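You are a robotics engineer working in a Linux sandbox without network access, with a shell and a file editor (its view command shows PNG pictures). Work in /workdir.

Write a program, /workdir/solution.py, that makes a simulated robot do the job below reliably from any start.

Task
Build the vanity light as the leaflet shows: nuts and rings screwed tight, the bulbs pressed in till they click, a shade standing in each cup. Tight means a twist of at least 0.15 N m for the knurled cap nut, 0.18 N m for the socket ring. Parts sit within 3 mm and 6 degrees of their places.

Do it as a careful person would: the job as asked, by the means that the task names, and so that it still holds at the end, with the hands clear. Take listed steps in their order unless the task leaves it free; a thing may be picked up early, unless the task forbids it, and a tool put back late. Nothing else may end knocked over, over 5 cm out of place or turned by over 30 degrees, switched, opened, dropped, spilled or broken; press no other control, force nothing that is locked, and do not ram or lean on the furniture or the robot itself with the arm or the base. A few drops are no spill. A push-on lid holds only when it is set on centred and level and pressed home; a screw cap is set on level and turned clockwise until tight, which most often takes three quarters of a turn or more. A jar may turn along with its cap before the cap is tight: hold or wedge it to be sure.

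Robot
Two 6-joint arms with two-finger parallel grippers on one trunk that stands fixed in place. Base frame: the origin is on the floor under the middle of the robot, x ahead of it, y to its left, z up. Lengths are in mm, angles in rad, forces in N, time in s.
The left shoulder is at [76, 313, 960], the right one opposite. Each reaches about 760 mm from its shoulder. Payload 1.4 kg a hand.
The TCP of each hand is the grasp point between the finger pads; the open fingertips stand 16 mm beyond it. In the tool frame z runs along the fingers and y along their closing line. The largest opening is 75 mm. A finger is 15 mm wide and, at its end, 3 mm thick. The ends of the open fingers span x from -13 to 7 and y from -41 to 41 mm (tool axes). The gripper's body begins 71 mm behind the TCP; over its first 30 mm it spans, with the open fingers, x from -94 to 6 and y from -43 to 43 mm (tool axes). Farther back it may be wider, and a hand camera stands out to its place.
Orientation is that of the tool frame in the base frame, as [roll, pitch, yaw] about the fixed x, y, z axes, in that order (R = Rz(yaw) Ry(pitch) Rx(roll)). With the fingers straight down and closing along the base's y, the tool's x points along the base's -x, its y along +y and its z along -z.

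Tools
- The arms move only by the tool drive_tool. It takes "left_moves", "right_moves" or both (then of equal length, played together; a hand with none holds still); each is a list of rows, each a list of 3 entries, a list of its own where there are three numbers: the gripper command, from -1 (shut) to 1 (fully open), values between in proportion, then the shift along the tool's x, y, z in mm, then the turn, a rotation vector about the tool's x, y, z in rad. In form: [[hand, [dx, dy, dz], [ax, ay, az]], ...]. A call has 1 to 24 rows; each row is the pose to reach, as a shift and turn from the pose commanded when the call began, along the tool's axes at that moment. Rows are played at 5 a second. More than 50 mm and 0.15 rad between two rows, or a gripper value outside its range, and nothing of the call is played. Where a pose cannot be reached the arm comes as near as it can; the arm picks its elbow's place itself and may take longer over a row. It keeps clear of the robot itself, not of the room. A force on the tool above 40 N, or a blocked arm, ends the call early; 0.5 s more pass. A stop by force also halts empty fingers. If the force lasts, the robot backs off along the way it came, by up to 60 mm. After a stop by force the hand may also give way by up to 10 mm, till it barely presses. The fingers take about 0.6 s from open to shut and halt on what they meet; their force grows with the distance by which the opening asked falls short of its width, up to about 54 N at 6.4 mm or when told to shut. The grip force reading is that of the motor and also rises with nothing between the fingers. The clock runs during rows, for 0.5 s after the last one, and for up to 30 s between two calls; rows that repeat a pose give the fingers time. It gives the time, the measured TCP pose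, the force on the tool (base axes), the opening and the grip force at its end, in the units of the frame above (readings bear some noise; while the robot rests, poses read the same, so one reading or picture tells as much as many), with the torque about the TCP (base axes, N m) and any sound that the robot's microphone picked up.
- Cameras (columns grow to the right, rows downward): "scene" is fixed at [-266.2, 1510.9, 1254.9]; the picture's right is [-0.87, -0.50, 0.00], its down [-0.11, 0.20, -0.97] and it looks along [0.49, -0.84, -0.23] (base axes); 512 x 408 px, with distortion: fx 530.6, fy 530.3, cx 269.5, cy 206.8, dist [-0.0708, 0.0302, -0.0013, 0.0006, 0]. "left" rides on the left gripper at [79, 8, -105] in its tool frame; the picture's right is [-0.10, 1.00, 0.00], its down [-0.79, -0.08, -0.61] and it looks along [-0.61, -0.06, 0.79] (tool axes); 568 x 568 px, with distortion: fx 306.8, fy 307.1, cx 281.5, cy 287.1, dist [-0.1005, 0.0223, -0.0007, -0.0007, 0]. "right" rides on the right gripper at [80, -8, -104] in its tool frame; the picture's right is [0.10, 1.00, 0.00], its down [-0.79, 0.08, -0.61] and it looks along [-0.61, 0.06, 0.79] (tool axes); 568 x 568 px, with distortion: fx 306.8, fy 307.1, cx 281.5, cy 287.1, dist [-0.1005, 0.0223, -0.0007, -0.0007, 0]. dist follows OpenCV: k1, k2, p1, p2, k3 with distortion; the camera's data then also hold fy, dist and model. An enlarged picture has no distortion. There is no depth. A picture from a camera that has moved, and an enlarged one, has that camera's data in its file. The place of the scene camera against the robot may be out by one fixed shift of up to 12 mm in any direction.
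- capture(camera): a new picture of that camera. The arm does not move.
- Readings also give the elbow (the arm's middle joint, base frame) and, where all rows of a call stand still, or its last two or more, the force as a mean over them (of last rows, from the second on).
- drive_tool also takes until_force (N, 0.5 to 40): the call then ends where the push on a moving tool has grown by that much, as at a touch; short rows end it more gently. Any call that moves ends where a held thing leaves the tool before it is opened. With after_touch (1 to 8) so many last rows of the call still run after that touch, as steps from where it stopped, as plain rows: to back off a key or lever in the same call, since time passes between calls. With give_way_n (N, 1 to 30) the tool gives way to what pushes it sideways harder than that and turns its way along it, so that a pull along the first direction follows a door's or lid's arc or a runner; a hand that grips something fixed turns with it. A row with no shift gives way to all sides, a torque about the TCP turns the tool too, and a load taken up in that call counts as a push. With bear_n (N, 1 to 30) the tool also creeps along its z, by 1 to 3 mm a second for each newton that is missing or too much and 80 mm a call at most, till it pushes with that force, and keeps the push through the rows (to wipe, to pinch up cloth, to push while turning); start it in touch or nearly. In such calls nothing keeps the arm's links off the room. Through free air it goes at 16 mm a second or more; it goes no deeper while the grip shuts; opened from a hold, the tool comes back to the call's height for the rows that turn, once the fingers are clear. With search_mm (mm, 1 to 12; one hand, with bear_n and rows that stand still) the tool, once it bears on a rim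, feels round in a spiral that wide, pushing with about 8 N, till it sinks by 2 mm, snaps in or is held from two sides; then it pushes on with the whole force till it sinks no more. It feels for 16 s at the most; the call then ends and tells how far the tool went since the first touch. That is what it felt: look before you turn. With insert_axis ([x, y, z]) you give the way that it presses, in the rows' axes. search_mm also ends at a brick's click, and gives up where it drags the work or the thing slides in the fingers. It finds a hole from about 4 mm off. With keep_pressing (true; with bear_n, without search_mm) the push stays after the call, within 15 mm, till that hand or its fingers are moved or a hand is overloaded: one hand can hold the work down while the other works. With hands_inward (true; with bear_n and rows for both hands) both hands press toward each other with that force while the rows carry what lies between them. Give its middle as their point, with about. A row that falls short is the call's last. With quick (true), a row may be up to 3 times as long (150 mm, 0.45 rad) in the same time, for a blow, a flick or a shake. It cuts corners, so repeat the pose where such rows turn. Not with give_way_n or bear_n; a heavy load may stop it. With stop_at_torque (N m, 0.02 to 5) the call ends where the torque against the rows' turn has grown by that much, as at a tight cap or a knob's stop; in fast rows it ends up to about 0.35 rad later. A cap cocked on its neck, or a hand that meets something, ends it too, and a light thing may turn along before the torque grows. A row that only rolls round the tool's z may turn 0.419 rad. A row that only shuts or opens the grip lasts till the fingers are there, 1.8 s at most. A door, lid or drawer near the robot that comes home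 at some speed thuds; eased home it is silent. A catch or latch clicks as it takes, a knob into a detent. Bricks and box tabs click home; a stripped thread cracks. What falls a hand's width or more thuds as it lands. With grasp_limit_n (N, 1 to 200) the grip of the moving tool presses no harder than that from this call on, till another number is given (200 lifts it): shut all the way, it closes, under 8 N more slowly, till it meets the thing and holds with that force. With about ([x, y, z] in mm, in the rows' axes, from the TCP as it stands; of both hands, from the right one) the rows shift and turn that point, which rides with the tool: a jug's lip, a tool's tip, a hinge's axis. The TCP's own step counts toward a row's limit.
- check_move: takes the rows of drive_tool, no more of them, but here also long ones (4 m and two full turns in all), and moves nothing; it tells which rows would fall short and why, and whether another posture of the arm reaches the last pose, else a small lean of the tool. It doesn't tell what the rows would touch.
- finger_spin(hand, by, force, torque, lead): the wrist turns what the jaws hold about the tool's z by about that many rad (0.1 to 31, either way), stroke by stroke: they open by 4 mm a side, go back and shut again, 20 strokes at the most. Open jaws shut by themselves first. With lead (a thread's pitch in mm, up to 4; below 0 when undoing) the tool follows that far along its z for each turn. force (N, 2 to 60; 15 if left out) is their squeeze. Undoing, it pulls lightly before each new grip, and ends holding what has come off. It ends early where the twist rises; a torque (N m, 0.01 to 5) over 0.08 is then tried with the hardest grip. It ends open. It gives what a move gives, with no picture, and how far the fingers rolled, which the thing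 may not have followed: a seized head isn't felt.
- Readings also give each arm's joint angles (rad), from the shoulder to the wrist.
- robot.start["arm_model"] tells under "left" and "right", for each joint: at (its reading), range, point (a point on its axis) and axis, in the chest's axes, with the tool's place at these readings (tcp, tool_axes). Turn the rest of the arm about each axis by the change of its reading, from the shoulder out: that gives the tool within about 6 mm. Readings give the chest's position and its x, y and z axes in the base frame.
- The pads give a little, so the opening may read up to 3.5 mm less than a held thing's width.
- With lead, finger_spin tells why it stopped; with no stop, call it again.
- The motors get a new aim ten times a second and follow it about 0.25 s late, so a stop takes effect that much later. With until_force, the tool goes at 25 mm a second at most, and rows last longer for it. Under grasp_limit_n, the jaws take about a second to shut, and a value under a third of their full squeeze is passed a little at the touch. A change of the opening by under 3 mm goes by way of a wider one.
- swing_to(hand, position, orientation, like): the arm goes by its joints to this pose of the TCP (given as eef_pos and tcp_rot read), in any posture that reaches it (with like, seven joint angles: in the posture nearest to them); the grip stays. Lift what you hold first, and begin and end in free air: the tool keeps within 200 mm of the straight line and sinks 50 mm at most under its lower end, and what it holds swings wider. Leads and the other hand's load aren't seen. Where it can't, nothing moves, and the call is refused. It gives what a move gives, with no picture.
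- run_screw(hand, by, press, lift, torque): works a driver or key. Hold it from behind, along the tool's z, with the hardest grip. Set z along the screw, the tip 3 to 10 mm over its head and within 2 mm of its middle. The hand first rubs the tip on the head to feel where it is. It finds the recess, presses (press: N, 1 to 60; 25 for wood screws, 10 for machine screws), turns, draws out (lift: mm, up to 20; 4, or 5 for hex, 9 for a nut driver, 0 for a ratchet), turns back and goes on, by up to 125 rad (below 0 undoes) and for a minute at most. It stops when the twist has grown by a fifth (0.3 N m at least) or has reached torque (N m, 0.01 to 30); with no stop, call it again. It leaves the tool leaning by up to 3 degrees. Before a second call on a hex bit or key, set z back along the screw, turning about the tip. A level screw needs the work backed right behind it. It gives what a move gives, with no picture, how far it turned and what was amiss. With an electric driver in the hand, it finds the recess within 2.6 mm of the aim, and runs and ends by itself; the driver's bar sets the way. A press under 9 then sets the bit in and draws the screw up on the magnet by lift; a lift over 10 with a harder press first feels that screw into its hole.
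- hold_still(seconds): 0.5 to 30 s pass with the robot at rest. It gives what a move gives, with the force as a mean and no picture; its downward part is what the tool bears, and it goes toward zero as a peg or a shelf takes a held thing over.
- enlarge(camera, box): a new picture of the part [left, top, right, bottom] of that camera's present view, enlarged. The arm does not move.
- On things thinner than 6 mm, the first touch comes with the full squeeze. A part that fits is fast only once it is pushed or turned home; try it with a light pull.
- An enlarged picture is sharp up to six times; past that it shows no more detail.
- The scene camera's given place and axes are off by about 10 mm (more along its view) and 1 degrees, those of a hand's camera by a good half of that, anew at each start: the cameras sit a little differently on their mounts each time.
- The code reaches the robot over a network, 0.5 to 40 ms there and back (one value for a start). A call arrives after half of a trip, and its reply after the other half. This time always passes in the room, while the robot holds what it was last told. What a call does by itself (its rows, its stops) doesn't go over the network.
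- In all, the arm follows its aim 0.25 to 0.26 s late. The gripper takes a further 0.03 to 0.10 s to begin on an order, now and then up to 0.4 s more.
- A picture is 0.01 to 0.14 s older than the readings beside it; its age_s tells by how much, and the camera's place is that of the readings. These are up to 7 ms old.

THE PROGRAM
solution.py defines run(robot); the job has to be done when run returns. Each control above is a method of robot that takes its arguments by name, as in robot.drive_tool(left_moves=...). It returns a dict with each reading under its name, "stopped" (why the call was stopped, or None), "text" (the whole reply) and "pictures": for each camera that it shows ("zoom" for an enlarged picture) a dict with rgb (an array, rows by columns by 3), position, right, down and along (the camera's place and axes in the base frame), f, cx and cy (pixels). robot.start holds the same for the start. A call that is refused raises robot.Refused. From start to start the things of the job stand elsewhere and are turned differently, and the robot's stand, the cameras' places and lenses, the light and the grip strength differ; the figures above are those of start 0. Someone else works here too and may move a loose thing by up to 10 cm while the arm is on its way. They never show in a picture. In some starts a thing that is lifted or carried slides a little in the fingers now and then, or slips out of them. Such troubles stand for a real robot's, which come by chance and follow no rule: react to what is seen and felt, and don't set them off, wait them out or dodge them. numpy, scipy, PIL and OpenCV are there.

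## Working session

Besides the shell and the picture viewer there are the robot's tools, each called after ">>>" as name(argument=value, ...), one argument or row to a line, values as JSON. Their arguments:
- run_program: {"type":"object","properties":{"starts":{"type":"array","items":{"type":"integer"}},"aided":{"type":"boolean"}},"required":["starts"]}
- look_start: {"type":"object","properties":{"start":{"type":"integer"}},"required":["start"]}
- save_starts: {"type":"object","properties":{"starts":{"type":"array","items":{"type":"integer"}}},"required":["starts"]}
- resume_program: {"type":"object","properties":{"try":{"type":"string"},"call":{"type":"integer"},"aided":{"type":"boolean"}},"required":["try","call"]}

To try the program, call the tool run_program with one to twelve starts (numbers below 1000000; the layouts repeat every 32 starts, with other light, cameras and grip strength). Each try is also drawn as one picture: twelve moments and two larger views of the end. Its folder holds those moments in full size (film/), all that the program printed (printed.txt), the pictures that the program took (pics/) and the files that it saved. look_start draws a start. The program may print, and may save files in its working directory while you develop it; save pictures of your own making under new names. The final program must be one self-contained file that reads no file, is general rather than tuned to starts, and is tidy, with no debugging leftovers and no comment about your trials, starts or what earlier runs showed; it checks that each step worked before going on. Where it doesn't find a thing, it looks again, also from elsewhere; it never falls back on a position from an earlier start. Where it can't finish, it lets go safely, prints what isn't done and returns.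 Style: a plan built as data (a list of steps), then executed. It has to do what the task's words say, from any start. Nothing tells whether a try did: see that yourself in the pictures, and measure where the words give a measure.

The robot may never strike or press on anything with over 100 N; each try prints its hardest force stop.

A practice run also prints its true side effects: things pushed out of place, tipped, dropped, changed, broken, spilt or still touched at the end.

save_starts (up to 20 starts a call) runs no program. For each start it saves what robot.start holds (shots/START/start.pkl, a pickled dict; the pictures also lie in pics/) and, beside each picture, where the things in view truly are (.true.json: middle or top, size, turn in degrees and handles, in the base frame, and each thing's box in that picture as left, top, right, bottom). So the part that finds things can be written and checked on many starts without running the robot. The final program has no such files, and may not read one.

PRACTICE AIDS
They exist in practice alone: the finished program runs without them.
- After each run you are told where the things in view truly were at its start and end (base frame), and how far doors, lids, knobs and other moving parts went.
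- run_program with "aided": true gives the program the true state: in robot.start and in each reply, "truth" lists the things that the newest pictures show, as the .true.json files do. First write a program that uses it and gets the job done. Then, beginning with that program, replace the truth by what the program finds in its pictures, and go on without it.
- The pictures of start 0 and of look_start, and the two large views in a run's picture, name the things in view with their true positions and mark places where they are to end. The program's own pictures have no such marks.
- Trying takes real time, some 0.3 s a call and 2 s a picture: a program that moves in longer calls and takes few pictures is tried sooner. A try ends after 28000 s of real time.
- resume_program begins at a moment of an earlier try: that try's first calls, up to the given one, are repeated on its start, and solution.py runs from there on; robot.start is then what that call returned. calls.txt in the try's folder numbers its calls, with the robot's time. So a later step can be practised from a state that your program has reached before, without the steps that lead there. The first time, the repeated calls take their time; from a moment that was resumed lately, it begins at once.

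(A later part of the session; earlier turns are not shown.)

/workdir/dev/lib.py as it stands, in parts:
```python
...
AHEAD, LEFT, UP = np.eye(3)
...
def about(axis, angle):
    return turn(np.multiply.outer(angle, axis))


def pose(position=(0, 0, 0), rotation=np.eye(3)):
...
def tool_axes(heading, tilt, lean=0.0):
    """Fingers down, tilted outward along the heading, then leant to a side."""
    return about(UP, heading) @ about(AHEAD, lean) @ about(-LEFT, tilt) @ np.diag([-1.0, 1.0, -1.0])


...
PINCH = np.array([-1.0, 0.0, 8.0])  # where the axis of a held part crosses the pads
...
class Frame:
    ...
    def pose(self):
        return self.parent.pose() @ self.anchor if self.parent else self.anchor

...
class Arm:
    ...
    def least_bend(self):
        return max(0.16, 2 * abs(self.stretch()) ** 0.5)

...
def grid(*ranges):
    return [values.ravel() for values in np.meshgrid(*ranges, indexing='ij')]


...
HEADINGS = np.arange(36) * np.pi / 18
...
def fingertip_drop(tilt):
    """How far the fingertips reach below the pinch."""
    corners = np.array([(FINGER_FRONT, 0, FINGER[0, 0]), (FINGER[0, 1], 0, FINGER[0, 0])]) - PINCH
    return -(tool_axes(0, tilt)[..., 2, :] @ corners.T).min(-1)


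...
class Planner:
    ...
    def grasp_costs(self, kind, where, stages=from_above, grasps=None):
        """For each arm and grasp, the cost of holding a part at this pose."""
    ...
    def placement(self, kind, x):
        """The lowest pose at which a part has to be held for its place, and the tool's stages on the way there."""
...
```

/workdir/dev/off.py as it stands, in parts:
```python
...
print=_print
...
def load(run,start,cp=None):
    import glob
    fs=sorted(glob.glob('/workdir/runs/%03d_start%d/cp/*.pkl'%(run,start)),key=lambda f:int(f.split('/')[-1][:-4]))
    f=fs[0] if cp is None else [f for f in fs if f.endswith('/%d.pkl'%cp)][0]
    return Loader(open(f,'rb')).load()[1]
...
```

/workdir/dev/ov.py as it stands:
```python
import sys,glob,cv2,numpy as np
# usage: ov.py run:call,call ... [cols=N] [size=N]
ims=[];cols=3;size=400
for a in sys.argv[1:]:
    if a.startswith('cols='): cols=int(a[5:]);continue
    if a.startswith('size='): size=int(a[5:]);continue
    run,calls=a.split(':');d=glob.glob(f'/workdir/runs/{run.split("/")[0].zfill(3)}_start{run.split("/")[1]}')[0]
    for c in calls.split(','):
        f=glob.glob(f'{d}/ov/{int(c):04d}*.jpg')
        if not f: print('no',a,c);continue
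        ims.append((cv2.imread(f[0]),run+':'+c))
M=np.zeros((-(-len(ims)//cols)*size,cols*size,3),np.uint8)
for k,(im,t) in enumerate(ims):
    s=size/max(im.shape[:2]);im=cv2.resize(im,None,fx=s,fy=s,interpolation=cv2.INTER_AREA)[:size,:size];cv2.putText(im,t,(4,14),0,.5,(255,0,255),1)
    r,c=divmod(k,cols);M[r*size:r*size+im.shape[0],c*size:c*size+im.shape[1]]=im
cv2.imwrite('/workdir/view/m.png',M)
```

```bash
cd /workdir/dev; cat off.py; grep -n "JOINT_LOW\|JOINT_HIGH\|STRAIGHT_ELBOW =" src/a_geometry.py | head; sed -n '/^def tool_axes/,/^$/p;/^def joints_for/,/^def /p' src/a_geometry.py; ls /workdir/runs/036_start78/cp /workdir/runs/041_start99/cp /workdir/runs/041_start103/cp /workdir/runs/037_start105/cp /workdir/runs/043_start96/cp| tr '\n' ' '
```

```text
import sys;sys.path.insert(0,'/workdir')
import importlib.util,os
src=open('/workdir/dev/lib.py').read()+open('/workdir/dev/harness.py').read()
exec(compile(src,'libh','exec'))
print=_print
DEV['proxy']=None
def load(run,start,cp=None):
    import glob
    fs=sorted(glob.glob('/workdir/runs/%03d_start%d/cp/*.pkl'%(run,start)),key=lambda f:int(f.split('/')[-1][:-4]))
    f=fs[0] if cp is None else [f for f in fs if f.endswith('/%d.pkl'%cp)][0]
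    return Loader(open(f,'rb')).load()[1]
def loadsv(run,start,n,slack=0.8):
    scene,snaps,what=Loader(open('/workdir/runs/%03d_start%d/sv/%d.pkl'%(run,start,n),'rb')).load()
    sv=Survey(scene,slack);sv.snapshots=[Snapshot(*x) for x in snaps];return sv,what
def shots(sv,find=None,size=330):
    ims=[]
    for view,fb,hands in sv.snapshots:
        im=view.rgb.copy();cam=sv.scene.base.pose()@fb
        if find is not None:
            o=view.outline(SHAPES[find.kind],inverse(cam)@find.where,hands+sv.scene.blockers(cam,find.where[:3,3],40))
            for p in o.pixels: cv2.circle(im,tuple(np.int32(p*16)),20,(0,255,0),-1,cv2.LINE_AA,4)
        ims.append(cv2.resize(im,(size,size),interpolation=cv2.INTER_AREA))
    return ims
def sheet(ims,cols=3):
    ims=ims+[0*ims[0]]*(-len(ims)%cols)
    cv2.imwrite('/workdir/view/m.png',np.vstack([np.hstack(ims[i:i+cols]) for i in range(0,len(ims),cols)])[...,::-1])
113:STRAIGHT_ELBOW = -np.arctan2(FOREARM[0], FOREARM[2])
114:JOINT_LOW = np.array([-1.9, -1.45, STRAIGHT_ELBOW, -3.04, -1.47, -2.0])
115:JOINT_HIGH = np.array([1.9, 1.95, 1.35, -0.1, 1.47, 2.0])
def tool_axes(heading, tilt, lean=0.0):
    """Fingers down, tilted outward along the heading, then leant to a side."""
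    return about(UP, heading) @ about(AHEAD, lean) @ about(-LEFT, tilt) @ np.diag([-1.0, 1.0, -1.0])

def joints_for(tool, least_bend=0.0):
    """Joints for tool poses seen from the mount; the tool falls short where the elbow would have to be straighter."""
    axes = tool[..., :3, :3]
    centre = tool[..., :3, 3] - axes @ WRIST_TO_TCP
    yaw = np.arctan2(centre[..., 1], centre[..., 0])
    wrist = about(UP, -yaw) @ axes @ DOWNWARD
    pitch = np.arctan2(wrist[..., 0, 2], wrist[..., 2, 2])
    swing = -np.arcsin(np.clip(wrist[..., 1, 2], -1, 1))
    roll = np.arctan2(wrist[..., 1, 0], wrist[..., 1, 1])
    out = length(centre[..., :2]) - SHOULDER_OUT + WRIST_DROP * np.sin(pitch)
    up = centre[..., 2] + WRIST_DROP * np.cos(pitch)
    fore = length(FOREARM)
    bend = np.arccos(np.clip((out ** 2 + up ** 2 - UPPER_ARM ** 2 - fore ** 2) / (2 * UPPER_ARM * fore), -1, np.cos(least_bend)))
    shoulder = np.arctan2(out, up) - np.arctan2(fore * np.sin(bend), UPPER_ARM + fore * np.cos(bend))
    elbow = bend + STRAIGHT_ELBOW
    return np.stack([yaw, shoulder, elbow, pitch - shoulder - elbow, swing, roll], -1)


def gravity_torques(joints):
/workdir/runs/036_start78/cp: 40.pkl 412.pkl  /workdir/runs/037_start105/cp: 137.pkl 282.pkl 308.pkl 40.pkl 420.pkl 448.pkl 476.pkl 504.pkl 529.pkl 554.pkl 577.pkl 600.pkl 651.pkl 676.pkl 720.pkl 746.pkl 790.pkl 825.pkl 853.pkl 86.pkl 886.pkl 912.pkl 941.pkl 966.pkl  /workdir/runs/041_start103/cp: 1020.pkl 1048.pkl 1073.pkl 115.pkl 219.pkl 243.pkl 330.pkl 40.pkl 412.pkl 439.pkl 467.pkl 493.pkl 518.pkl 547.pkl 571.pkl 609.pkl 634.pkl 839.pkl 84.pkl 864.pkl 906.pkl 934.pkl 967.pkl 995.pkl  /workdir/runs/041_start99/cp: 104.pkl 128.pkl 242.pkl 279.pkl 40.pkl 401.pkl 481.pkl 508.pkl 535.pkl 562.pkl 587.pkl 61.pkl 612.pkl 636.pkl 684.pkl 708.pkl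 748.pkl 773.pkl 813.pkl 845.pkl 878.pkl 910.pkl 937.pkl 961.pkl 986.pkl  /workdir/runs/043_start96/cp: 69.pkl 
```

```bash
cd /workdir/dev; cat src/g_survey.py
```

```text
# --------------------------------------------------------------------------
# Finding things whose place is unknown, in many views at once
# --------------------------------------------------------------------------

Snapshot = namedtuple('Snapshot', 'view from_base hands')
Find = namedtuple('Find', 'quality kind where')

TILE, CELL = 48.0, 3.0
BAR_FIT, SURVEY_FIT, CLOSE_FIT = 0.52, 0.45, 0.36
REACH = 745.0
TUMBLED = np.repeat([2.5, 0.17], 3)  # the spread of a guess for a part that is not upright
GOLDEN_CORE = {'nut': 8 * UP, 'bulb': 35 * UP}


def grid(*ranges):
    return [values.ravel() for values in np.meshgrid(*ranges, indexing='ij')]


def tipped(kind, tilt):
    """A part tilted from upright, with its middle over the origin and its lowest point level with it."""
    where = pose(rotation=about(LEFT, tilt)) @ pose(-BOUNDS[kind][0])
    return shifted(where, -carry(where, SHAPES[kind].skin())[:, 2].min() * UP)


def fallen_poses(kind):
    """The ways in which a part can lie when it does not stand upright."""
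    tilts = {'bulb': (1.57, 1.15), 'nut': (1.57, 2.3), 'cup': ()}.get(kind, (1.57,))
    yaws = np.arange(0, 2 * np.pi if kind in ('bulb', 'nut') else np.pi, np.pi / 8)
    poses = [pose(rotation=about(UP, yaw)) @ tipped(kind, tilt) for tilt in tilts for yaw in yaws]
    return poses + [tipped(kind, np.pi)] * (kind == 'cup')


def perched_poses(kind):
    """A part in all attitudes, with its middle at the origin."""
    tilts = np.arange(0, 1.6 if kind in TWO_WAY else 3.2, np.pi / 8)
    return [pose(rotation=about(UP, yaw) @ about(LEFT, tilt)) @ pose(-BOUNDS[kind][0])
            for tilt in tilts for yaw in np.linspace(0, 2 * np.pi, int(1 + 15 * np.sin(tilt)), endpoint=False)]


def goldenness(views, points):
    """From 0 for wood to 1 for brass or yellow: how the points look on average."""
    return np.mean([np.clip((view.yellow(carry(inverse(camera), points)) - view.wood) / 0.7, 0, 1)
                    for view, camera, _ in views], 0)


class Survey:
    """Pictures from several places, each with its camera's pose relative to the base."""

    def __init__(self, scene, slack=0.3):
        """The cameras' places may be off by about `slack` mm."""
        self.scene, self.snapshots = scene, []
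        self.slack = np.diag([slack, slack, slack, 0, 0, 0]) ** 2

    def keep(self, view):
        camera = view.arm.camera.pose()
        view.fields.clear()
        table = carry(inverse(camera) @ self.scene.base.pose(), np.c_[tuple(grid(range(-320, 321, 20), range(-270, 0, 20), [0]))])
        table = table[view.contains(table)]
        view.wood, view.light = np.median([view.yellow(table), view.colours(table)[:, 0]], 1) if len(table) else (0.35, 200)
        self.snapshots.append(Snapshot(view, inverse(self.scene.base.pose()) @ camera, self.scene.hands(camera)))

    def views_of(self, points, radius, count, share=0.6):
        """The nearest views that show a share of the points, with their cameras and blockers."""
        middle, found = points.mean(0), []
        cameras = self.scene.base.pose() @ np.array([snapshot.from_base for snapshot in self.snapshots]).reshape(-1, 4, 4)
        for i in np.argsort(length(cameras[:, :3, 3] - middle)):
            view, _, hands = self.snapshots[i]
            seen = carry(inverse(cameras[i]), points)
            shown = view.contains(seen, 10)
            if shown.mean() > share and len(found) < count:
                blockers = hands + self.scene.blockers(cameras[i], middle, radius)
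                for shape, from_camera in blockers:
                    shown &= ~shape.hides(carry(from_camera, seen), from_camera[:3, 3])
                if shown.mean() > share:
                    found.append((view, cameras[i], blockers))
        return found

    def views_of_part(self, kind, where, count):
        return self.views_of(carry(where, SHAPES[kind].skin()[::5]) + 3 * UP, BOUNDS[kind][1] + 10, count, 0.45)

    def polish(self, kind, where, root, views):
        """Tries ever closer poses around a guess in all views at once; `root` spans how far off it may be."""
        for step in (1, 0.7, 0.5, 0.3):
            twists = step * self.scene.random.normal(size=(300, 6)) @ root.T * [1, 1, 1, 1, 1, kind == 'bar']
            trials, merit = np.vstack([[where], where @ twisted(twists)]), np.zeros(301)
            for view, camera, blockers in views:
                outline = view.outline(SHAPES[kind], inverse(camera) @ where, blockers)
                if len(outline.points) >= FEWEST_EDGES:
                    few = slice(None, None, len(outline.points) // 60 + 1)
                    pixels = view.project(carry(inverse(camera) @ trials, outline.points[few]))
                    merit += view.agreement(pixels, outline.normals[few], max(1, step * np.median(length(outline.motion[:, :3])) * 1.5)).mean(1)
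            where = trials[merit.argmax()]
        return where

    def fit(self, kind, where, spread, rough=True):
        """Refines a guessed pose over the views and rates it."""
        root = adjoint(inverse(where) @ pose(carry(where, BOUNDS[kind][0]))) * spread
        covariance, slack, views = root @ root.T, self.slack, self.views_of_part(kind, where, 7)
        if rough and spread[3] > 0.05:
            where, covariance = self.polish(kind, where, root, views), covariance / 6
        for _ in range(2):
            ratings = []
            for view, camera, blockers in views:
                sighting = track(view, SHAPES[kind], inverse(camera) @ where, covariance + slack, blockers, 1500)
                if sighting:
                    ratings.append((sighting.quality, min(sighting.count, 60)))
                if sighting and sighting.quality > 0.3:
                    information = np.linalg.solve(np.eye(6) + sighting.information @ slack, sighting.information)
                    gain = np.linalg.solve(np.eye(6) + covariance @ information, covariance)
                    step = twist_of(inverse(where) @ camera @ sighting.pose)
                    where = where @ twisted(covariance @ np.linalg.solve(covariance + slack + 1e-10 * np.eye(6), step))
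                    covariance = gain
            quality = sum(q * n for q, n in ratings) / (sum(n for _, n in ratings) + 20)
            if quality < 0.25:
                break
        if kind in TWO_WAY and where[:3, 2] @ (UP - AHEAD) < 0:
            where = where @ pose(2 * BOUNDS[kind][0], about(AHEAD, np.pi))
        return Find(quality, kind, where)

    def tiles(self):
        """Patches of free table within reach: the cells of each and the views that show it."""
        across = np.arange(0, TILE, CELL)
        patch = np.c_[tuple(grid(across, across, [0]))]
        found = []
        for corner in zip(*grid(np.arange(0, 560, TILE), np.arange(-360, 360, TILE), [0])):
            cells = carry(self.scene.table.pose(), patch + corner)
            near = cdist(cells[:, :2], [arm.mount.pose()[:2, 3] for arm in self.scene.arms]).min(1) < REACH
            cells = cells[near & (self.scene.room_at(cells + 14 * UP) > 1.5)]
            views = self.views_of(cells[::7] + 12 * UP, TILE, 6) if len(cells) else []
            if views:
                found.append((cells, views))
        return found

    def perches(self, kind):
        """Like `tiles`, but cubes of the space in which a part would touch the lamp or the rack."""
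        across = np.arange(0, TILE, CELL + 1)
        cube = np.c_[tuple(grid(across, across, across))]
        solids = [thing for thing in self.scene.things if thing.fitted or thing.kind in ('base', 'rack')]
        found = []
        for corner in zip(*grid(np.arange(-216, 216, TILE), np.arange(-120, 72, TILE), np.arange(6, 150, TILE))):
            cells = carry(self.scene.base.pose(), cube + corner)
            gaps = self.scene.gap_at(cells, solids)
            near = (gaps < BOUNDS[kind][1]) & (self.scene.beside(cells, self.scene.loose()) > 3)
            outside = cells[near & (gaps > 5)]
            views = self.views_of(outside[::7], TILE, 6) if len(outside) else []
            if views:
                found.append((cells[near], views))
        return found

    @staticmethod
    def best_cell(kind, rest, cells, views):
        """The score and pose of the cell at which a part in this resting pose best explains the views."""
        if kind in GOLDEN_CORE:
            cells = cells[goldenness(views, cells + carry(rest, GOLDEN_CORE[kind])) > 0.45]
        if not len(cells):
            return 0, rest
        middle, scores = cells.mean(0), [np.zeros(len(cells))]
        for view, camera, _ in views:
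            seen = inverse(camera) @ shifted(rest, middle)
            outline = view.outline(SHAPES[kind], seen, [])
            if len(outline.points) >= FEWEST_EDGES:
                few = np.linspace(0, len(outline.points) - 1, 36).astype(int)
                points = carry(seen, outline.points[few]) + ((cells - middle) @ camera[:3, :3])[:, None]
                blur = max(1.4, view.focal[0] / length(seen[:3, 3]))
                scores.append(view.agreement(view.project(points), outline.normals[few], blur).mean(1))
        score = np.sum(scores, 0) / (len(scores) - 0.5)
        return score.max(), shifted(rest, cells[score.argmax()])

    def search(self, kind, rests, tiles, spread, count):
        """Fits the most promising guesses for one kind of part, only a few at any one place."""
        guesses = [self.best_cell(kind, rest, cells, views) for cells, views in tiles for rest in rests]
        guesses.sort(key=lambda guess: -guess[0])
        chosen, middles, axes = [], np.zeros((0, 3)), np.zeros((0, 3))
        for score, where in guesses:
            middle = carry(where, BOUNDS[kind][0])
            gaps = length(middles - middle)
            new = (np.hypot(gaps, 30 * length(axes - where[:3, 2])) > 8).all() and (gaps < 15).sum() < 4
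            if new and len(chosen) < count and score > 0.12:
                chosen.append(where)
                middles, axes = np.vstack([middles, middle]), np.vstack([axes, where[:3, 2]])
        return [self.refine(kind, where, spread) for where in chosen]

    def refine(self, kind, where, spread):
        """Like `fit`, but a promising bulb is also tried in all turns about its own axis."""
        find = self.fit(kind, where, spread)
        if kind != 'bulb' or find.quality < FAIR_FIT:
            return find
        spread = np.maximum(np.minimum(spread / 2, [9, 9, 9, 0.04, 0.04, 0.04]), np.r_[0, 0, 0, 0.2 * np.abs(find.where[:3, 2])])
        spins = pose(rotation=about(UP, np.arange(6) * np.pi / 6))
        return max((self.fit(kind, find.where @ spin, spread, False) for spin in spins), key=lambda fit: fit.quality)

    def has_room(self, kind, where):
        """Whether a part can be here: on something, not in it, and not where a similar part is."""
        middle, radius = BOUNDS[kind]
        skin = carry(where, SHAPES[kind].skin())
        twins = [thing for thing in self.scene.things
                 if 0.7 < thing.radius / radius < 1.4 and length(thing.middle() - carry(where, middle)) < 9]
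        gap = min(self.scene.gap_at(skin).min(), skin[:, 2].min() - self.scene.base.pose()[2, 3])
        return not twins and -4 < gap < 4

    def accept(self, finds, missing, enough=SURVEY_FIT):
        """Adds the best finds that do not overlap to the scene and takes them off the missing list."""
        for quality, kind, where in sorted(finds, key=lambda find: -find.quality):
            if kind in missing and quality > enough and self.has_room(kind, where):
                missing.remove(kind)
                self.scene.add(kind, where, resting_spread(kind, where, 1.2), self.scene.base)

    def refit(self, thing, where, spread, enough):
        """Fits a known thing anew from a guess; says if it was found."""
        self.scene.things.remove(thing)
        find = self.fit(thing.kind, where, spread)
        self.scene.things.append(thing)
        if find.quality > enough:
            thing.put(find.where, resting_spread(thing.kind, find.where, 1), self.scene.base)
        return find.quality > enough

    def darkness(self, points):
        """From 0 for wood to 1 for black: how the points look on average."""
        total, count = 0, 1
        for view, from_base, _ in self.snapshots:
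            seen = carry(inverse(self.scene.base.pose() @ from_base), points)
            shown = view.contains(seen)
            total, count = total + shown * np.clip(2.2 - 3.3 * view.colours(seen)[..., 0] / view.light, 0, 1), count + shown
        return total / count

    def find_bar(self):
        """Lets a swarm of poses drift to where the views are dark on the bar and light around it."""
        face = np.c_[tuple(grid(np.linspace(-159, 159, 9), (-22, 0, 22), [BAR_THICKNESS]))]
        around = np.c_[np.r_[face[::3, 0], face[::3, 0], -180, 180], np.repeat([-42, 42, 0], [9, 9, 2]), np.full(20, BAR_THICKNESS)]
        ahead, aside, up, yaws = grid(np.arange(0, 450, 30), np.arange(-300, 301, 40), (5, 35), np.arange(0, np.pi, 0.2))
        swarm = self.scene.table.pose() @ pose(np.c_[ahead, aside, up], about(UP, yaws))
        solids = [thing for thing in self.scene.things if thing.kind in ('table', 'base', 'rack')]
        for step in 0.75 ** np.arange(9):
            points = carry(swarm, face)
            merit = (self.darkness(points) * (self.scene.gap_at(points, solids) > 4)).mean(1) - self.darkness(carry(swarm, around)).mean(1)
            best = swarm[np.argsort(-merit)[:40]]
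            strays = step * self.scene.random.normal(size=(20, 40, 6)) * [20, 12, 14, 0.15, 0.1, 0.08]
            swarm = np.vstack([best, *(best @ twisted(strays))])
        level = pose(best[0, :3, 3] * [1, 1, 0] + self.scene.base.pose()[2, 3] * UP, about(UP, np.arctan2(*best[0, 1::-1, 0])))
        rests = [level, shifted(level, RACK_TOP * UP), shifted(self.scene.base.pose(), FITS['bar'].seat * UP)]
        tumbled = [*best[:8], *shifted(self.scene.base.pose(), np.outer(np.linspace(PAN_TOP + 12, SOCKET_TOP, 5), UP))]
        return ([self.fit('bar', where, on_table(5, 0.03)) for where in rests]
                + [self.fit('bar', where, [4, 3, 5, 0.1, 0.03, 0.02]) for where in tumbled])

    def find_upright(self, missing):
        """Looks for parts that stand on the table, the large ones first as they hide others."""
        for kinds in (('shade', 'cup'), ('ring', 'sleeve'), FOOT_RADIUS):
            sought = sorted(set(missing) & set(kinds))
            tiles = self.tiles() if sought else []
            self.accept([find for kind in sought for find in self.search(
                kind, [np.eye(4)], tiles, on_table(2), missing.count(kind) + 6)], missing)

    def suspects(self, kind):
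        """The likeliest places of a part that has fallen: first on the table, then on the lamp."""
        tried = np.zeros((0, 3))
        for rests, perched in (([np.eye(4)] + fallen_poses(kind), False), (perched_poses(kind), True)):
            finds = self.search(kind, rests, self.perches(kind) if perched else self.tiles(), TUMBLED, 24)
            enough = len(tried) + 3
            for find in sorted(finds, key=lambda find: -find.quality):
                middle = carry(find.where, BOUNDS[kind][0])
                new = len(tried) < enough and (length(tried - middle) > 15).all()
                if new and find.quality > FAIR_FIT and self.has_room(kind, find.where):
                    tried = np.vstack([tried, middle])
                    yield find

    def find_near(self, suspect):
        """Seeks a part in all attitudes around the place where it is suspected."""
        kind, middle = suspect.kind, carry(suspect.where, BOUNDS[suspect.kind][0])
        across = np.arange(-TILE / 2, TILE / 2 + 1, CELL)
        cells = middle + np.c_[tuple(grid(across, across, across))]
        views, table = self.views_of_part(kind, suspect.where, 6), self.scene.base.pose()[2, 3]
        if not views:
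            return []
        floor = cells[::len(across)] * [1, 1, 0] + table * UP
        finds = self.search(kind, perched_poses(kind), [(cells[cells[:, 2] > table + 5], views)], TUMBLED, 12)
        finds = sorted(finds, key=lambda find: -find.quality)[:3] + [suspect]
        return (self.search(kind, [np.eye(4)], [(floor, views)], on_table(2), 2)
                + finds[:-1] + [self.refine(kind, find.where, TUMBLED / 2) for find in finds])


def is_upright(where):
    return abs(where[2, 2]) > 0.98


def resting_spread(kind, where, shift):
    if is_upright(where):
        return on_table(shift, 0.01 if kind in ('bar', 'rack') else 0.002)
    return np.array([shift, shift, 1, 0.04, 0.04, 0.06])
```

```bash
cd /workdir/dev/tmp; cat > b1.py <<'EOF'
exec(open('/workdir/dev/off.py').read())
for run,start,cp in ((41,96,49),(36,78,40),(41,99,40),(41,103,40),(37,105,40),(34,46,None)):
    w=load(run,start,cp);P=w.planner;s=w.scene
    print(run,start,s.base.pose()[:3,3].round(),[ (a.least_bend().round(2) if hasattr(a.least_bend(),'round') else a.least_bend(), (a.errors[0,3]*1e3).round()) for a in s.arms])
    tilts=np.array([-0.5,-0.4,-0.2,0,0.2,0.4,0.5,0.6,0.7]);alongs=np.arange(-60,61,20);leans=np.arange(-10,11)*0.05
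    along,tilt,lean=grid(alongs,tilts,leans)
    height=2.5+fingertip_drop(tilt)-30*np.abs(np.tan(lean))
    g=pose(np.c_[along,0*along,height],tool_axes(0,tilt,lean))@pose(-PINCH)
    g=pose(rotation=about(UP,HEADINGS[::18]))@g[:,None]
    bar=[t for t in s.things if t.kind=='bar'][0]
    c=P.grasp_costs('bar',*P.placement('bar',0.0),grasps=g)
    for i in range(2):
        cc=c[i].min(-1).reshape(len(alongs),len(tilts),len(leans))
        if not np.isfinite(cc).any(): continue
        print(' arm',i,'tilts',tilts)
        for a in (0,20,40,60):
            x=cc[np.abs(alongs)==a].min(0)
            print('  ',a,' '.join(('%.2f/%.1f'%(min(np.abs(leans[r<2.5])),r[r<2.5][np.abs(leans[r<2.5]).argmin()]) if (r<2.5).any() else '   --   ') for r in x))
EOF
python3 b1.py
```

```text
41 96 [ 586.   16.  740.] [(np.float64(0.27), np.float64(20.0)), (np.float64(0.3), np.float64(25.0))]
 arm 0 tilts [-0.5 -0.4 -0.2  0.   0.2  0.4  0.5  0.6  0.7]
   0    --       --       --       --    0.40/2.1 0.30/1.9    --       --       --   
   20    --       --       --       --       --    0.35/1.7    --       --       --   
   40    --       --       --       --       --       --       --       --       --   
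   60 0.25/1.9 0.20/2.2 0.20/2.2 0.35/2.5    --       --    0.20/2.3 0.15/2.0 0.15/1.5
 arm 1 tilts [-0.5 -0.4 -0.2  0.   0.2  0.4  0.5  0.6  0.7]
   0    --       --       --       --       --    0.40/1.7    --       --       --   
   20    --       --       --       --       --    0.35/1.7 0.30/1.8 0.25/2.0 0.20/1.8
   40    --       --       --       --       --       --       --       --       --   
   60    --       --       --       --       --       --       --       --       --   
36 78 [639. -32. 740.] [(np.float64(0.32), np.float64(28.0)), (np.float64(0.34), np.float64(-32.0))]
 arm 0 tilts [-0.5 -0.4 -0.2  0.   0.2  0.4  0.5  0.6  0.7]
   0    --       --       --       --       --       --       --       --       --   
   20    --       --       --       --       --       --       --       --       --   
   40    --       --       --       --       --       --       --       --    0.40/2.2
   60    --    0.40/2.0    --       --       --       --       --    0.40/2.3 0.35/2.5
 arm 1 tilts [-0.5 -0.4 -0.2  0.   0.2  0.4  0.5  0.6  0.7]
   0    --       --       --       --       --       --       --       --       --   
   20    --       --       --       --       --       --       --       --    0.45/2.4
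   40    --       --       --       --       --       --       --    0.45/2.3    --   
   60    --       --       --       --       --       --       --       --       --   
41 99 [ 586.   20.  740.] [(np.float64(0.26), np.float64(19.0)), (np.float64(0.25), np.float64(17.0))]
 arm 0 tilts [-0.5 -0.4 -0.2  0.   0.2  0.4  0.5  0.6  0.7]
   0    --       --    0.30/2.3    --    0.40/1.7 0.30/1.6    --       --       --   
   20    --       --    0.25/2.1 0.40/2.4 0.35/1.8 0.25/2.0 0.20/2.3 0.20/1.4 0.15/1.7
   40 0.30/2.3 0.15/1.9 0.20/2.2 0.30/2.3 0.30/2.2 0.25/1.3 0.20/1.6 0.15/2.0 0.15/1.4
   60 0.10/1.9 0.10/2.4 0.20/1.7 0.25/2.2 0.30/1.3 0.20/1.8 0.15/2.4 0.15/1.6 0.10/2.1
 arm 1 tilts [-0.5 -0.4 -0.2  0.   0.2  0.4  0.5  0.6  0.7]
   0    --       --    0.40/2.5    --       --    0.40/1.7    --       --       --   
   20    --       --    0.35/2.2    --       --    0.35/1.6 0.30/1.6 0.25/1.8 0.20/1.9
   40 0.40/2.4    --    0.30/2.0    --    0.40/2.0 0.30/1.9 0.25/2.0 0.20/2.3 0.20/1.4
   60 0.15/1.9 0.15/2.4 0.25/2.0 0.35/2.2 0.35/2.2 0.25/2.4 0.25/1.4 0.20/1.6 0.15/1.9
41 103 [579. -80. 740.] [(np.float64(0.33), np.float64(-30.0)), (np.float64(0.56), np.float64(86.0))]
 arm 0 tilts [-0.5 -0.4 -0.2  0.   0.2  0.4  0.5  0.6  0.7]
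   0    --       --       --       --       --       --       --       --       --   
   20    --       --       --       --       --       --       --    0.40/2.3 0.35/2.0
   40    --       --       --       --       --       --    0.40/2.5 0.35/2.1 0.30/2.2
   60    --       --       --       --       --    0.45/2.1 0.35/2.4 0.30/2.5 0.30/1.5
 arm 1 tilts [-0.5 -0.4 -0.2  0.   0.2  0.4  0.5  0.6  0.7]
   0    --       --    0.25/2.3 0.40/2.2 0.30/2.1 0.25/1.6    --       --       --   
   20    --       --    0.20/2.2    --    0.30/1.9 0.20/2.1 0.20/1.6 0.15/2.0 0.15/1.6
   40    --       --    0.20/1.8 0.25/2.2 0.25/1.9 0.20/1.7 0.15/2.2 0.15/1.8 0.10/2.4
   60    --       --       --    0.30/2.4 0.20/2.5 0.15/2.4 0.15/1.9 0.15/1.7 0.10/2.3
37 105 [582. -34. 740.] [(np.float64(0.29), np.float64(-23.0)), (np.float64(0.51), np.float64(73.0))]
 arm 0 tilts [-0.5 -0.4 -0.2  0.   0.2  0.4  0.5  0.6  0.7]
   0    --       --       --       --       --       --       --       --       --   
   20    --       --       --       --       --    0.40/2.0 0.35/1.8 0.30/1.9 0.25/2.1
   40    --       --    0.40/2.3    --       --    0.35/2.1 0.30/2.2 0.25/2.4 0.25/1.5
   60 0.20/2.2 0.25/2.0 0.30/2.5    --    0.40/2.4 0.35/1.3 0.30/1.4 0.25/1.6 0.20/1.9
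 arm 1 tilts [-0.5 -0.4 -0.2  0.   0.2  0.4  0.5  0.6  0.7]
   0    --       --       --       --    0.40/2.2 0.30/2.1    --       --       --   
   20    --       --    0.30/2.4    --    0.35/2.3 0.30/1.5 0.25/1.7 0.20/1.9 0.15/2.3
   40    --    0.20/2.5 0.25/2.3 0.40/2.5 0.35/1.5 0.25/1.8 0.20/2.1 0.20/1.6 0.15/1.9
   60 0.15/1.9 0.15/2.1 0.20/2.3 0.30/2.4 0.30/1.8 0.20/2.4 0.20/1.7 0.15/2.1 0.45/1.4
34 46 [640. -32. 740.] [(np.float64(0.32), np.float64(28.0)), (np.float64(0.3), np.float64(-24.0))]
 arm 0 tilts [-0.5 -0.4 -0.2  0.   0.2  0.4  0.5  0.6  0.7]
   0    --       --       --       --       --       --       --       --       --   
   20    --       --       --       --       --       --       --       --       --   
   40    --       --       --       --       --       --       --       --    0.40/2.3
   60    --    0.40/2.1    --       --       --       --       --    0.40/2.3 0.40/1.8
 arm 1 tilts [-0.5 -0.4 -0.2  0.   0.2  0.4  0.5  0.6  0.7]
   0    --       --       --       --       --       --       --       --       --   
   20    --       --       --       --       --       --       --    0.45/2.4 0.40/2.4
   40    --       --       --       --       --       --    0.45/2.4 0.40/2.4    --   
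   60    --       --       --       --       --    0.45/2.4    --       --       --   
```

```bash
cd /workdir/dev; ./lg 41 96 128 260 "see . wide bas0...$|mv . .* w 7[45]" | cut -c1-190 | head -60; python3 ov.py 41/96:95,99,142,144,146,151,153,154 size=380 cols=4
```

```text
 130 238.7 look_closely bar 
 140 254.8 FALLEN? bar
 140 254.8 BAR [('0.54' array([589. 21. 759]) array([0.02 -0  1 ]))]
 140 254.8 >> missing [] 
 140 254.8 scene ['base(584,15,740)' 'shade(513,-199,740)' 'shade(376,-214,740)' 'shade(482,-289,740)' 'cup(556,296,739)' 'cup(431,270,739)' 'cup(724,305,739)' 'ring(513,151,739)' 'sleeve(51
 140 254.8 >> seat [-5.26 3.88 -10.82] TRUE [11 -1] foot 55 tilt 73 yaw -90 BEL [4 5.2] 19.0
 140 254.8 fetch bar 0.0
 140 254.8 >> choice left inf -0.00 [-61 3.98 0.27] 
 140 254.8 get_at bar(588,21,758)
 140 254.8 move_aside bar(588,21,758)
 140 254.8 >> detour inf -1.00 TRUE [11 -1] foot 55 tilt 73 yaw -90 BEL [4 5.2] 19.0
 140 254.8 >> detour inf -1.00 TRUE [11 -1] foot 55 tilt 73 yaw -90 BEL [4 5.2] 19.0
 140 254.8 move_aside bulb(540,56,739)
 140 254.8 >> detour 6.96 0.00 TRUE [-42 -49] foot 0 tilt 0 yaw -46 BEL [-44.3 40.3] -0.0
 140 254.8 pick left bulb(540,56,739) 
 141 286.5 mv l 4 at [537 59 890] asked [72 -91 563 -515 -69 -130] err [2 4 -7 7 -5 0] [0.1 0.1 -0.4] lag [3 -31 20 -22 -6 -11] F [6.9 -2.9 0.0] w 31.20
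 141 286.5 check_around left 
 142 286.5 see l wide bas0.53 sha0.72 rin0.71 rin0.63 bul0.57 bul0.42 bar0.52 bul0.59
 143 288.4 mv l 3 at [531 59 813] asked [-2 86 146 -237 5 1] err [-4 4 11 1 3 8] [-5 0.1 -5.9] lag [-0 17 2 -16 8 3] F [-0.5 1.2 1.1] w 31.20
 144 288.4 see l zoom bul0.67
 144 288.4 SPIN 105.55 105.62
 145 290.7 mv l 4 at [536 57 786] asked [-1 58 31 -116 -2 -5] err [-0 -5 6 -2 0 1] [-0.9 0.4 0.7] lag [-4 26 7 -13 -11 -12] F [-1.4 0.6 3.1] w 31.20
 146 290.7 see l zoom bul0.57
 147 292.1 mv l 3 at [535 58 783] asked [0 13 0 0 0 0] err [1 -8 1 1 0 1] [1.1 -0.2 3.8] lag [-1 29 -4 -1 -0 -1] F [-0.7 0.4 1.7] w 31.20
 148 293.0 >> grasp [1.91 -1.74 2.86 -0.12 -0.37 -0.19] 
 149 294.5 grip l (0 28) 14.60 25.50
 150 296.3 mv l 4 at [535 59 820] asked [0 -76 -39 115 -0 -0] err [2 -4 -8 8 -0 -1] [1.8 0.3 3.8] lag [-2 -24 -12 5 0 1] F [-0.3 -0.4 -2.9] w 14.60
 151 296.3 see l zoom bas0.52 bul0.46
 151 296.3 SPIN 105.46 104.57
 151 296.3 set_down left 
 152 329.2 mv l 10 at [422 -2 801] asked [-153 -132 301 -87 -343 -538] err [0 5 -1 -4 -3 0] [-0 -0.5 -1.6] lag [-5 15 13 -13 -8 -11] F [0.0 -0.5 1.7] w 14.60
 153 329.2 see l wide bas0.65 sha0.23 sha0.48 sha0.64 nut0.75 bul0.64 bul0.56 bar0.58
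 154 329.2 see l zoom bas0.72 bul0.55
 155 331.2 mv l 3 at [423 -2 783] asked [-5 36 25 -68 6 0] err [3 0 0 -0 -4 -1] [0.6 0.8 -0 ] lag [-8 20 12 -17 14 1] F [0.8 1.1 3.1] w 14.60
 156 332.6 mv l 3 at [422 -0 778] asked [0 15 0 0 0 0] err [2 -5 1 -2 -2 0] [1.2 -0.2 2.3] lag [-2 25 -5 0 1 -0] F [-0.2 0.6 2.1] w 14.60
 157 333.5 let_go left 40.0
 159 336.4 mv l 4 at [423 0 819] asked [1 -86 -40 127 -0 -1] err [1 -4 -3 2 1 1] [1 -0.1 2.2] lag [4 -23 -16 13 -1 -12] F [0.7 -1.1 -3.3] w 30.60
 159 336.4 >> choice left 25.57 34.38 [-25.34 -0.78 15.68] 
 159 336.4 pick left bar(588,19,758) 
 160 339.6 mv l 6 at [567 50 887] asked [251 480 -1160 859 -206 -652] err [-3 -14 17 -9 7 7] [-0.6 -0.4 2.8] lag [7 35 -36 24 -18 -18] F [-9.6 2.9 -1.7] w 72.30
 160 339.6 check_around left 
 161 339.6 see l wide bas0.47 sha0.59 sha0.47 sha0.68 rin0.70 rin0.06 nut0.77 bul0.58 bul0.47 bul0.52 bar0.78
 162 341.8 mv l 4 at [585 43 818] asked [2 149 -3 -140 -7 -6] err [-3 -7 4 -7 4 2] [1.1 -1.4 3.1] lag [7 28 -23 -8 -15 -13] F [-6.3 0.9 -0.4] w 72.30
 163 341.8 see l wide bar0.14
 163 341.8 see l wide bar0.31
 163 341.8 TROUBLE in pick the bar is not where it should be
 163 341.8 PRINT put on the bar at +0 mm: the bar is not where it should be
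 163 341.8 withdraw left
 164 344.0 mv l 6 at [570 50 883] asked [1 -129 -14 144 -0 -1] err [1 20 -33 22 1 -12] [0.7 0.9 -2.1] lag [3 -47 14 -7 -1 1] F [-1.2 -0.3 -2.9] w 72.30
 165 348.5 mv l 17 at [299 449 1022] asked [915 -1053 1043 186 418 621] err [-2 -5 -2 7 1 0] [-1.1 -1 1.8] lag [6 -22 15 8 10 11] F [3.9 0.9 1.3] w 72.30
 165 348.5 withdraw right
 165 348.5 take_stock bar
 202 406.7 >> missing [] 
 202 406.7 scene ['base(584,15,740)' 'shade(513,-199,740)' 'shade(376,-214,740)' 'shade(482,-289,740)' 'cup(556,296,739)' 'cup(431,270,739)' 'cup(723,305,739)' 'ring(513,151,740)' 'sleeve(51
 202 406.7 >> seat [-4.85 4.13 -10.92] TRUE [11 -1] foot 55 tilt 73 yaw -90 BEL [4.3 4.8] 18.9
 202 406.7 fetch bar 0.0
 202 406.7 >> choice left 28.64 34.38 [-25.34 -0.78 15.68] 
 202 406.7 pick left bar(588,20,758) 
 204 419.6 mv l 17 at [573 51 890] asked [-906 1058 -1039 -195 -428 -622] err [-1 3 -23 -1 6 1] [4.2 -1.2 5.1] lag [-4 18 4 -14 -17 -12] F [-6.6 2.9 -0.4] w 71.60
 204 419.6 check_around left 
```

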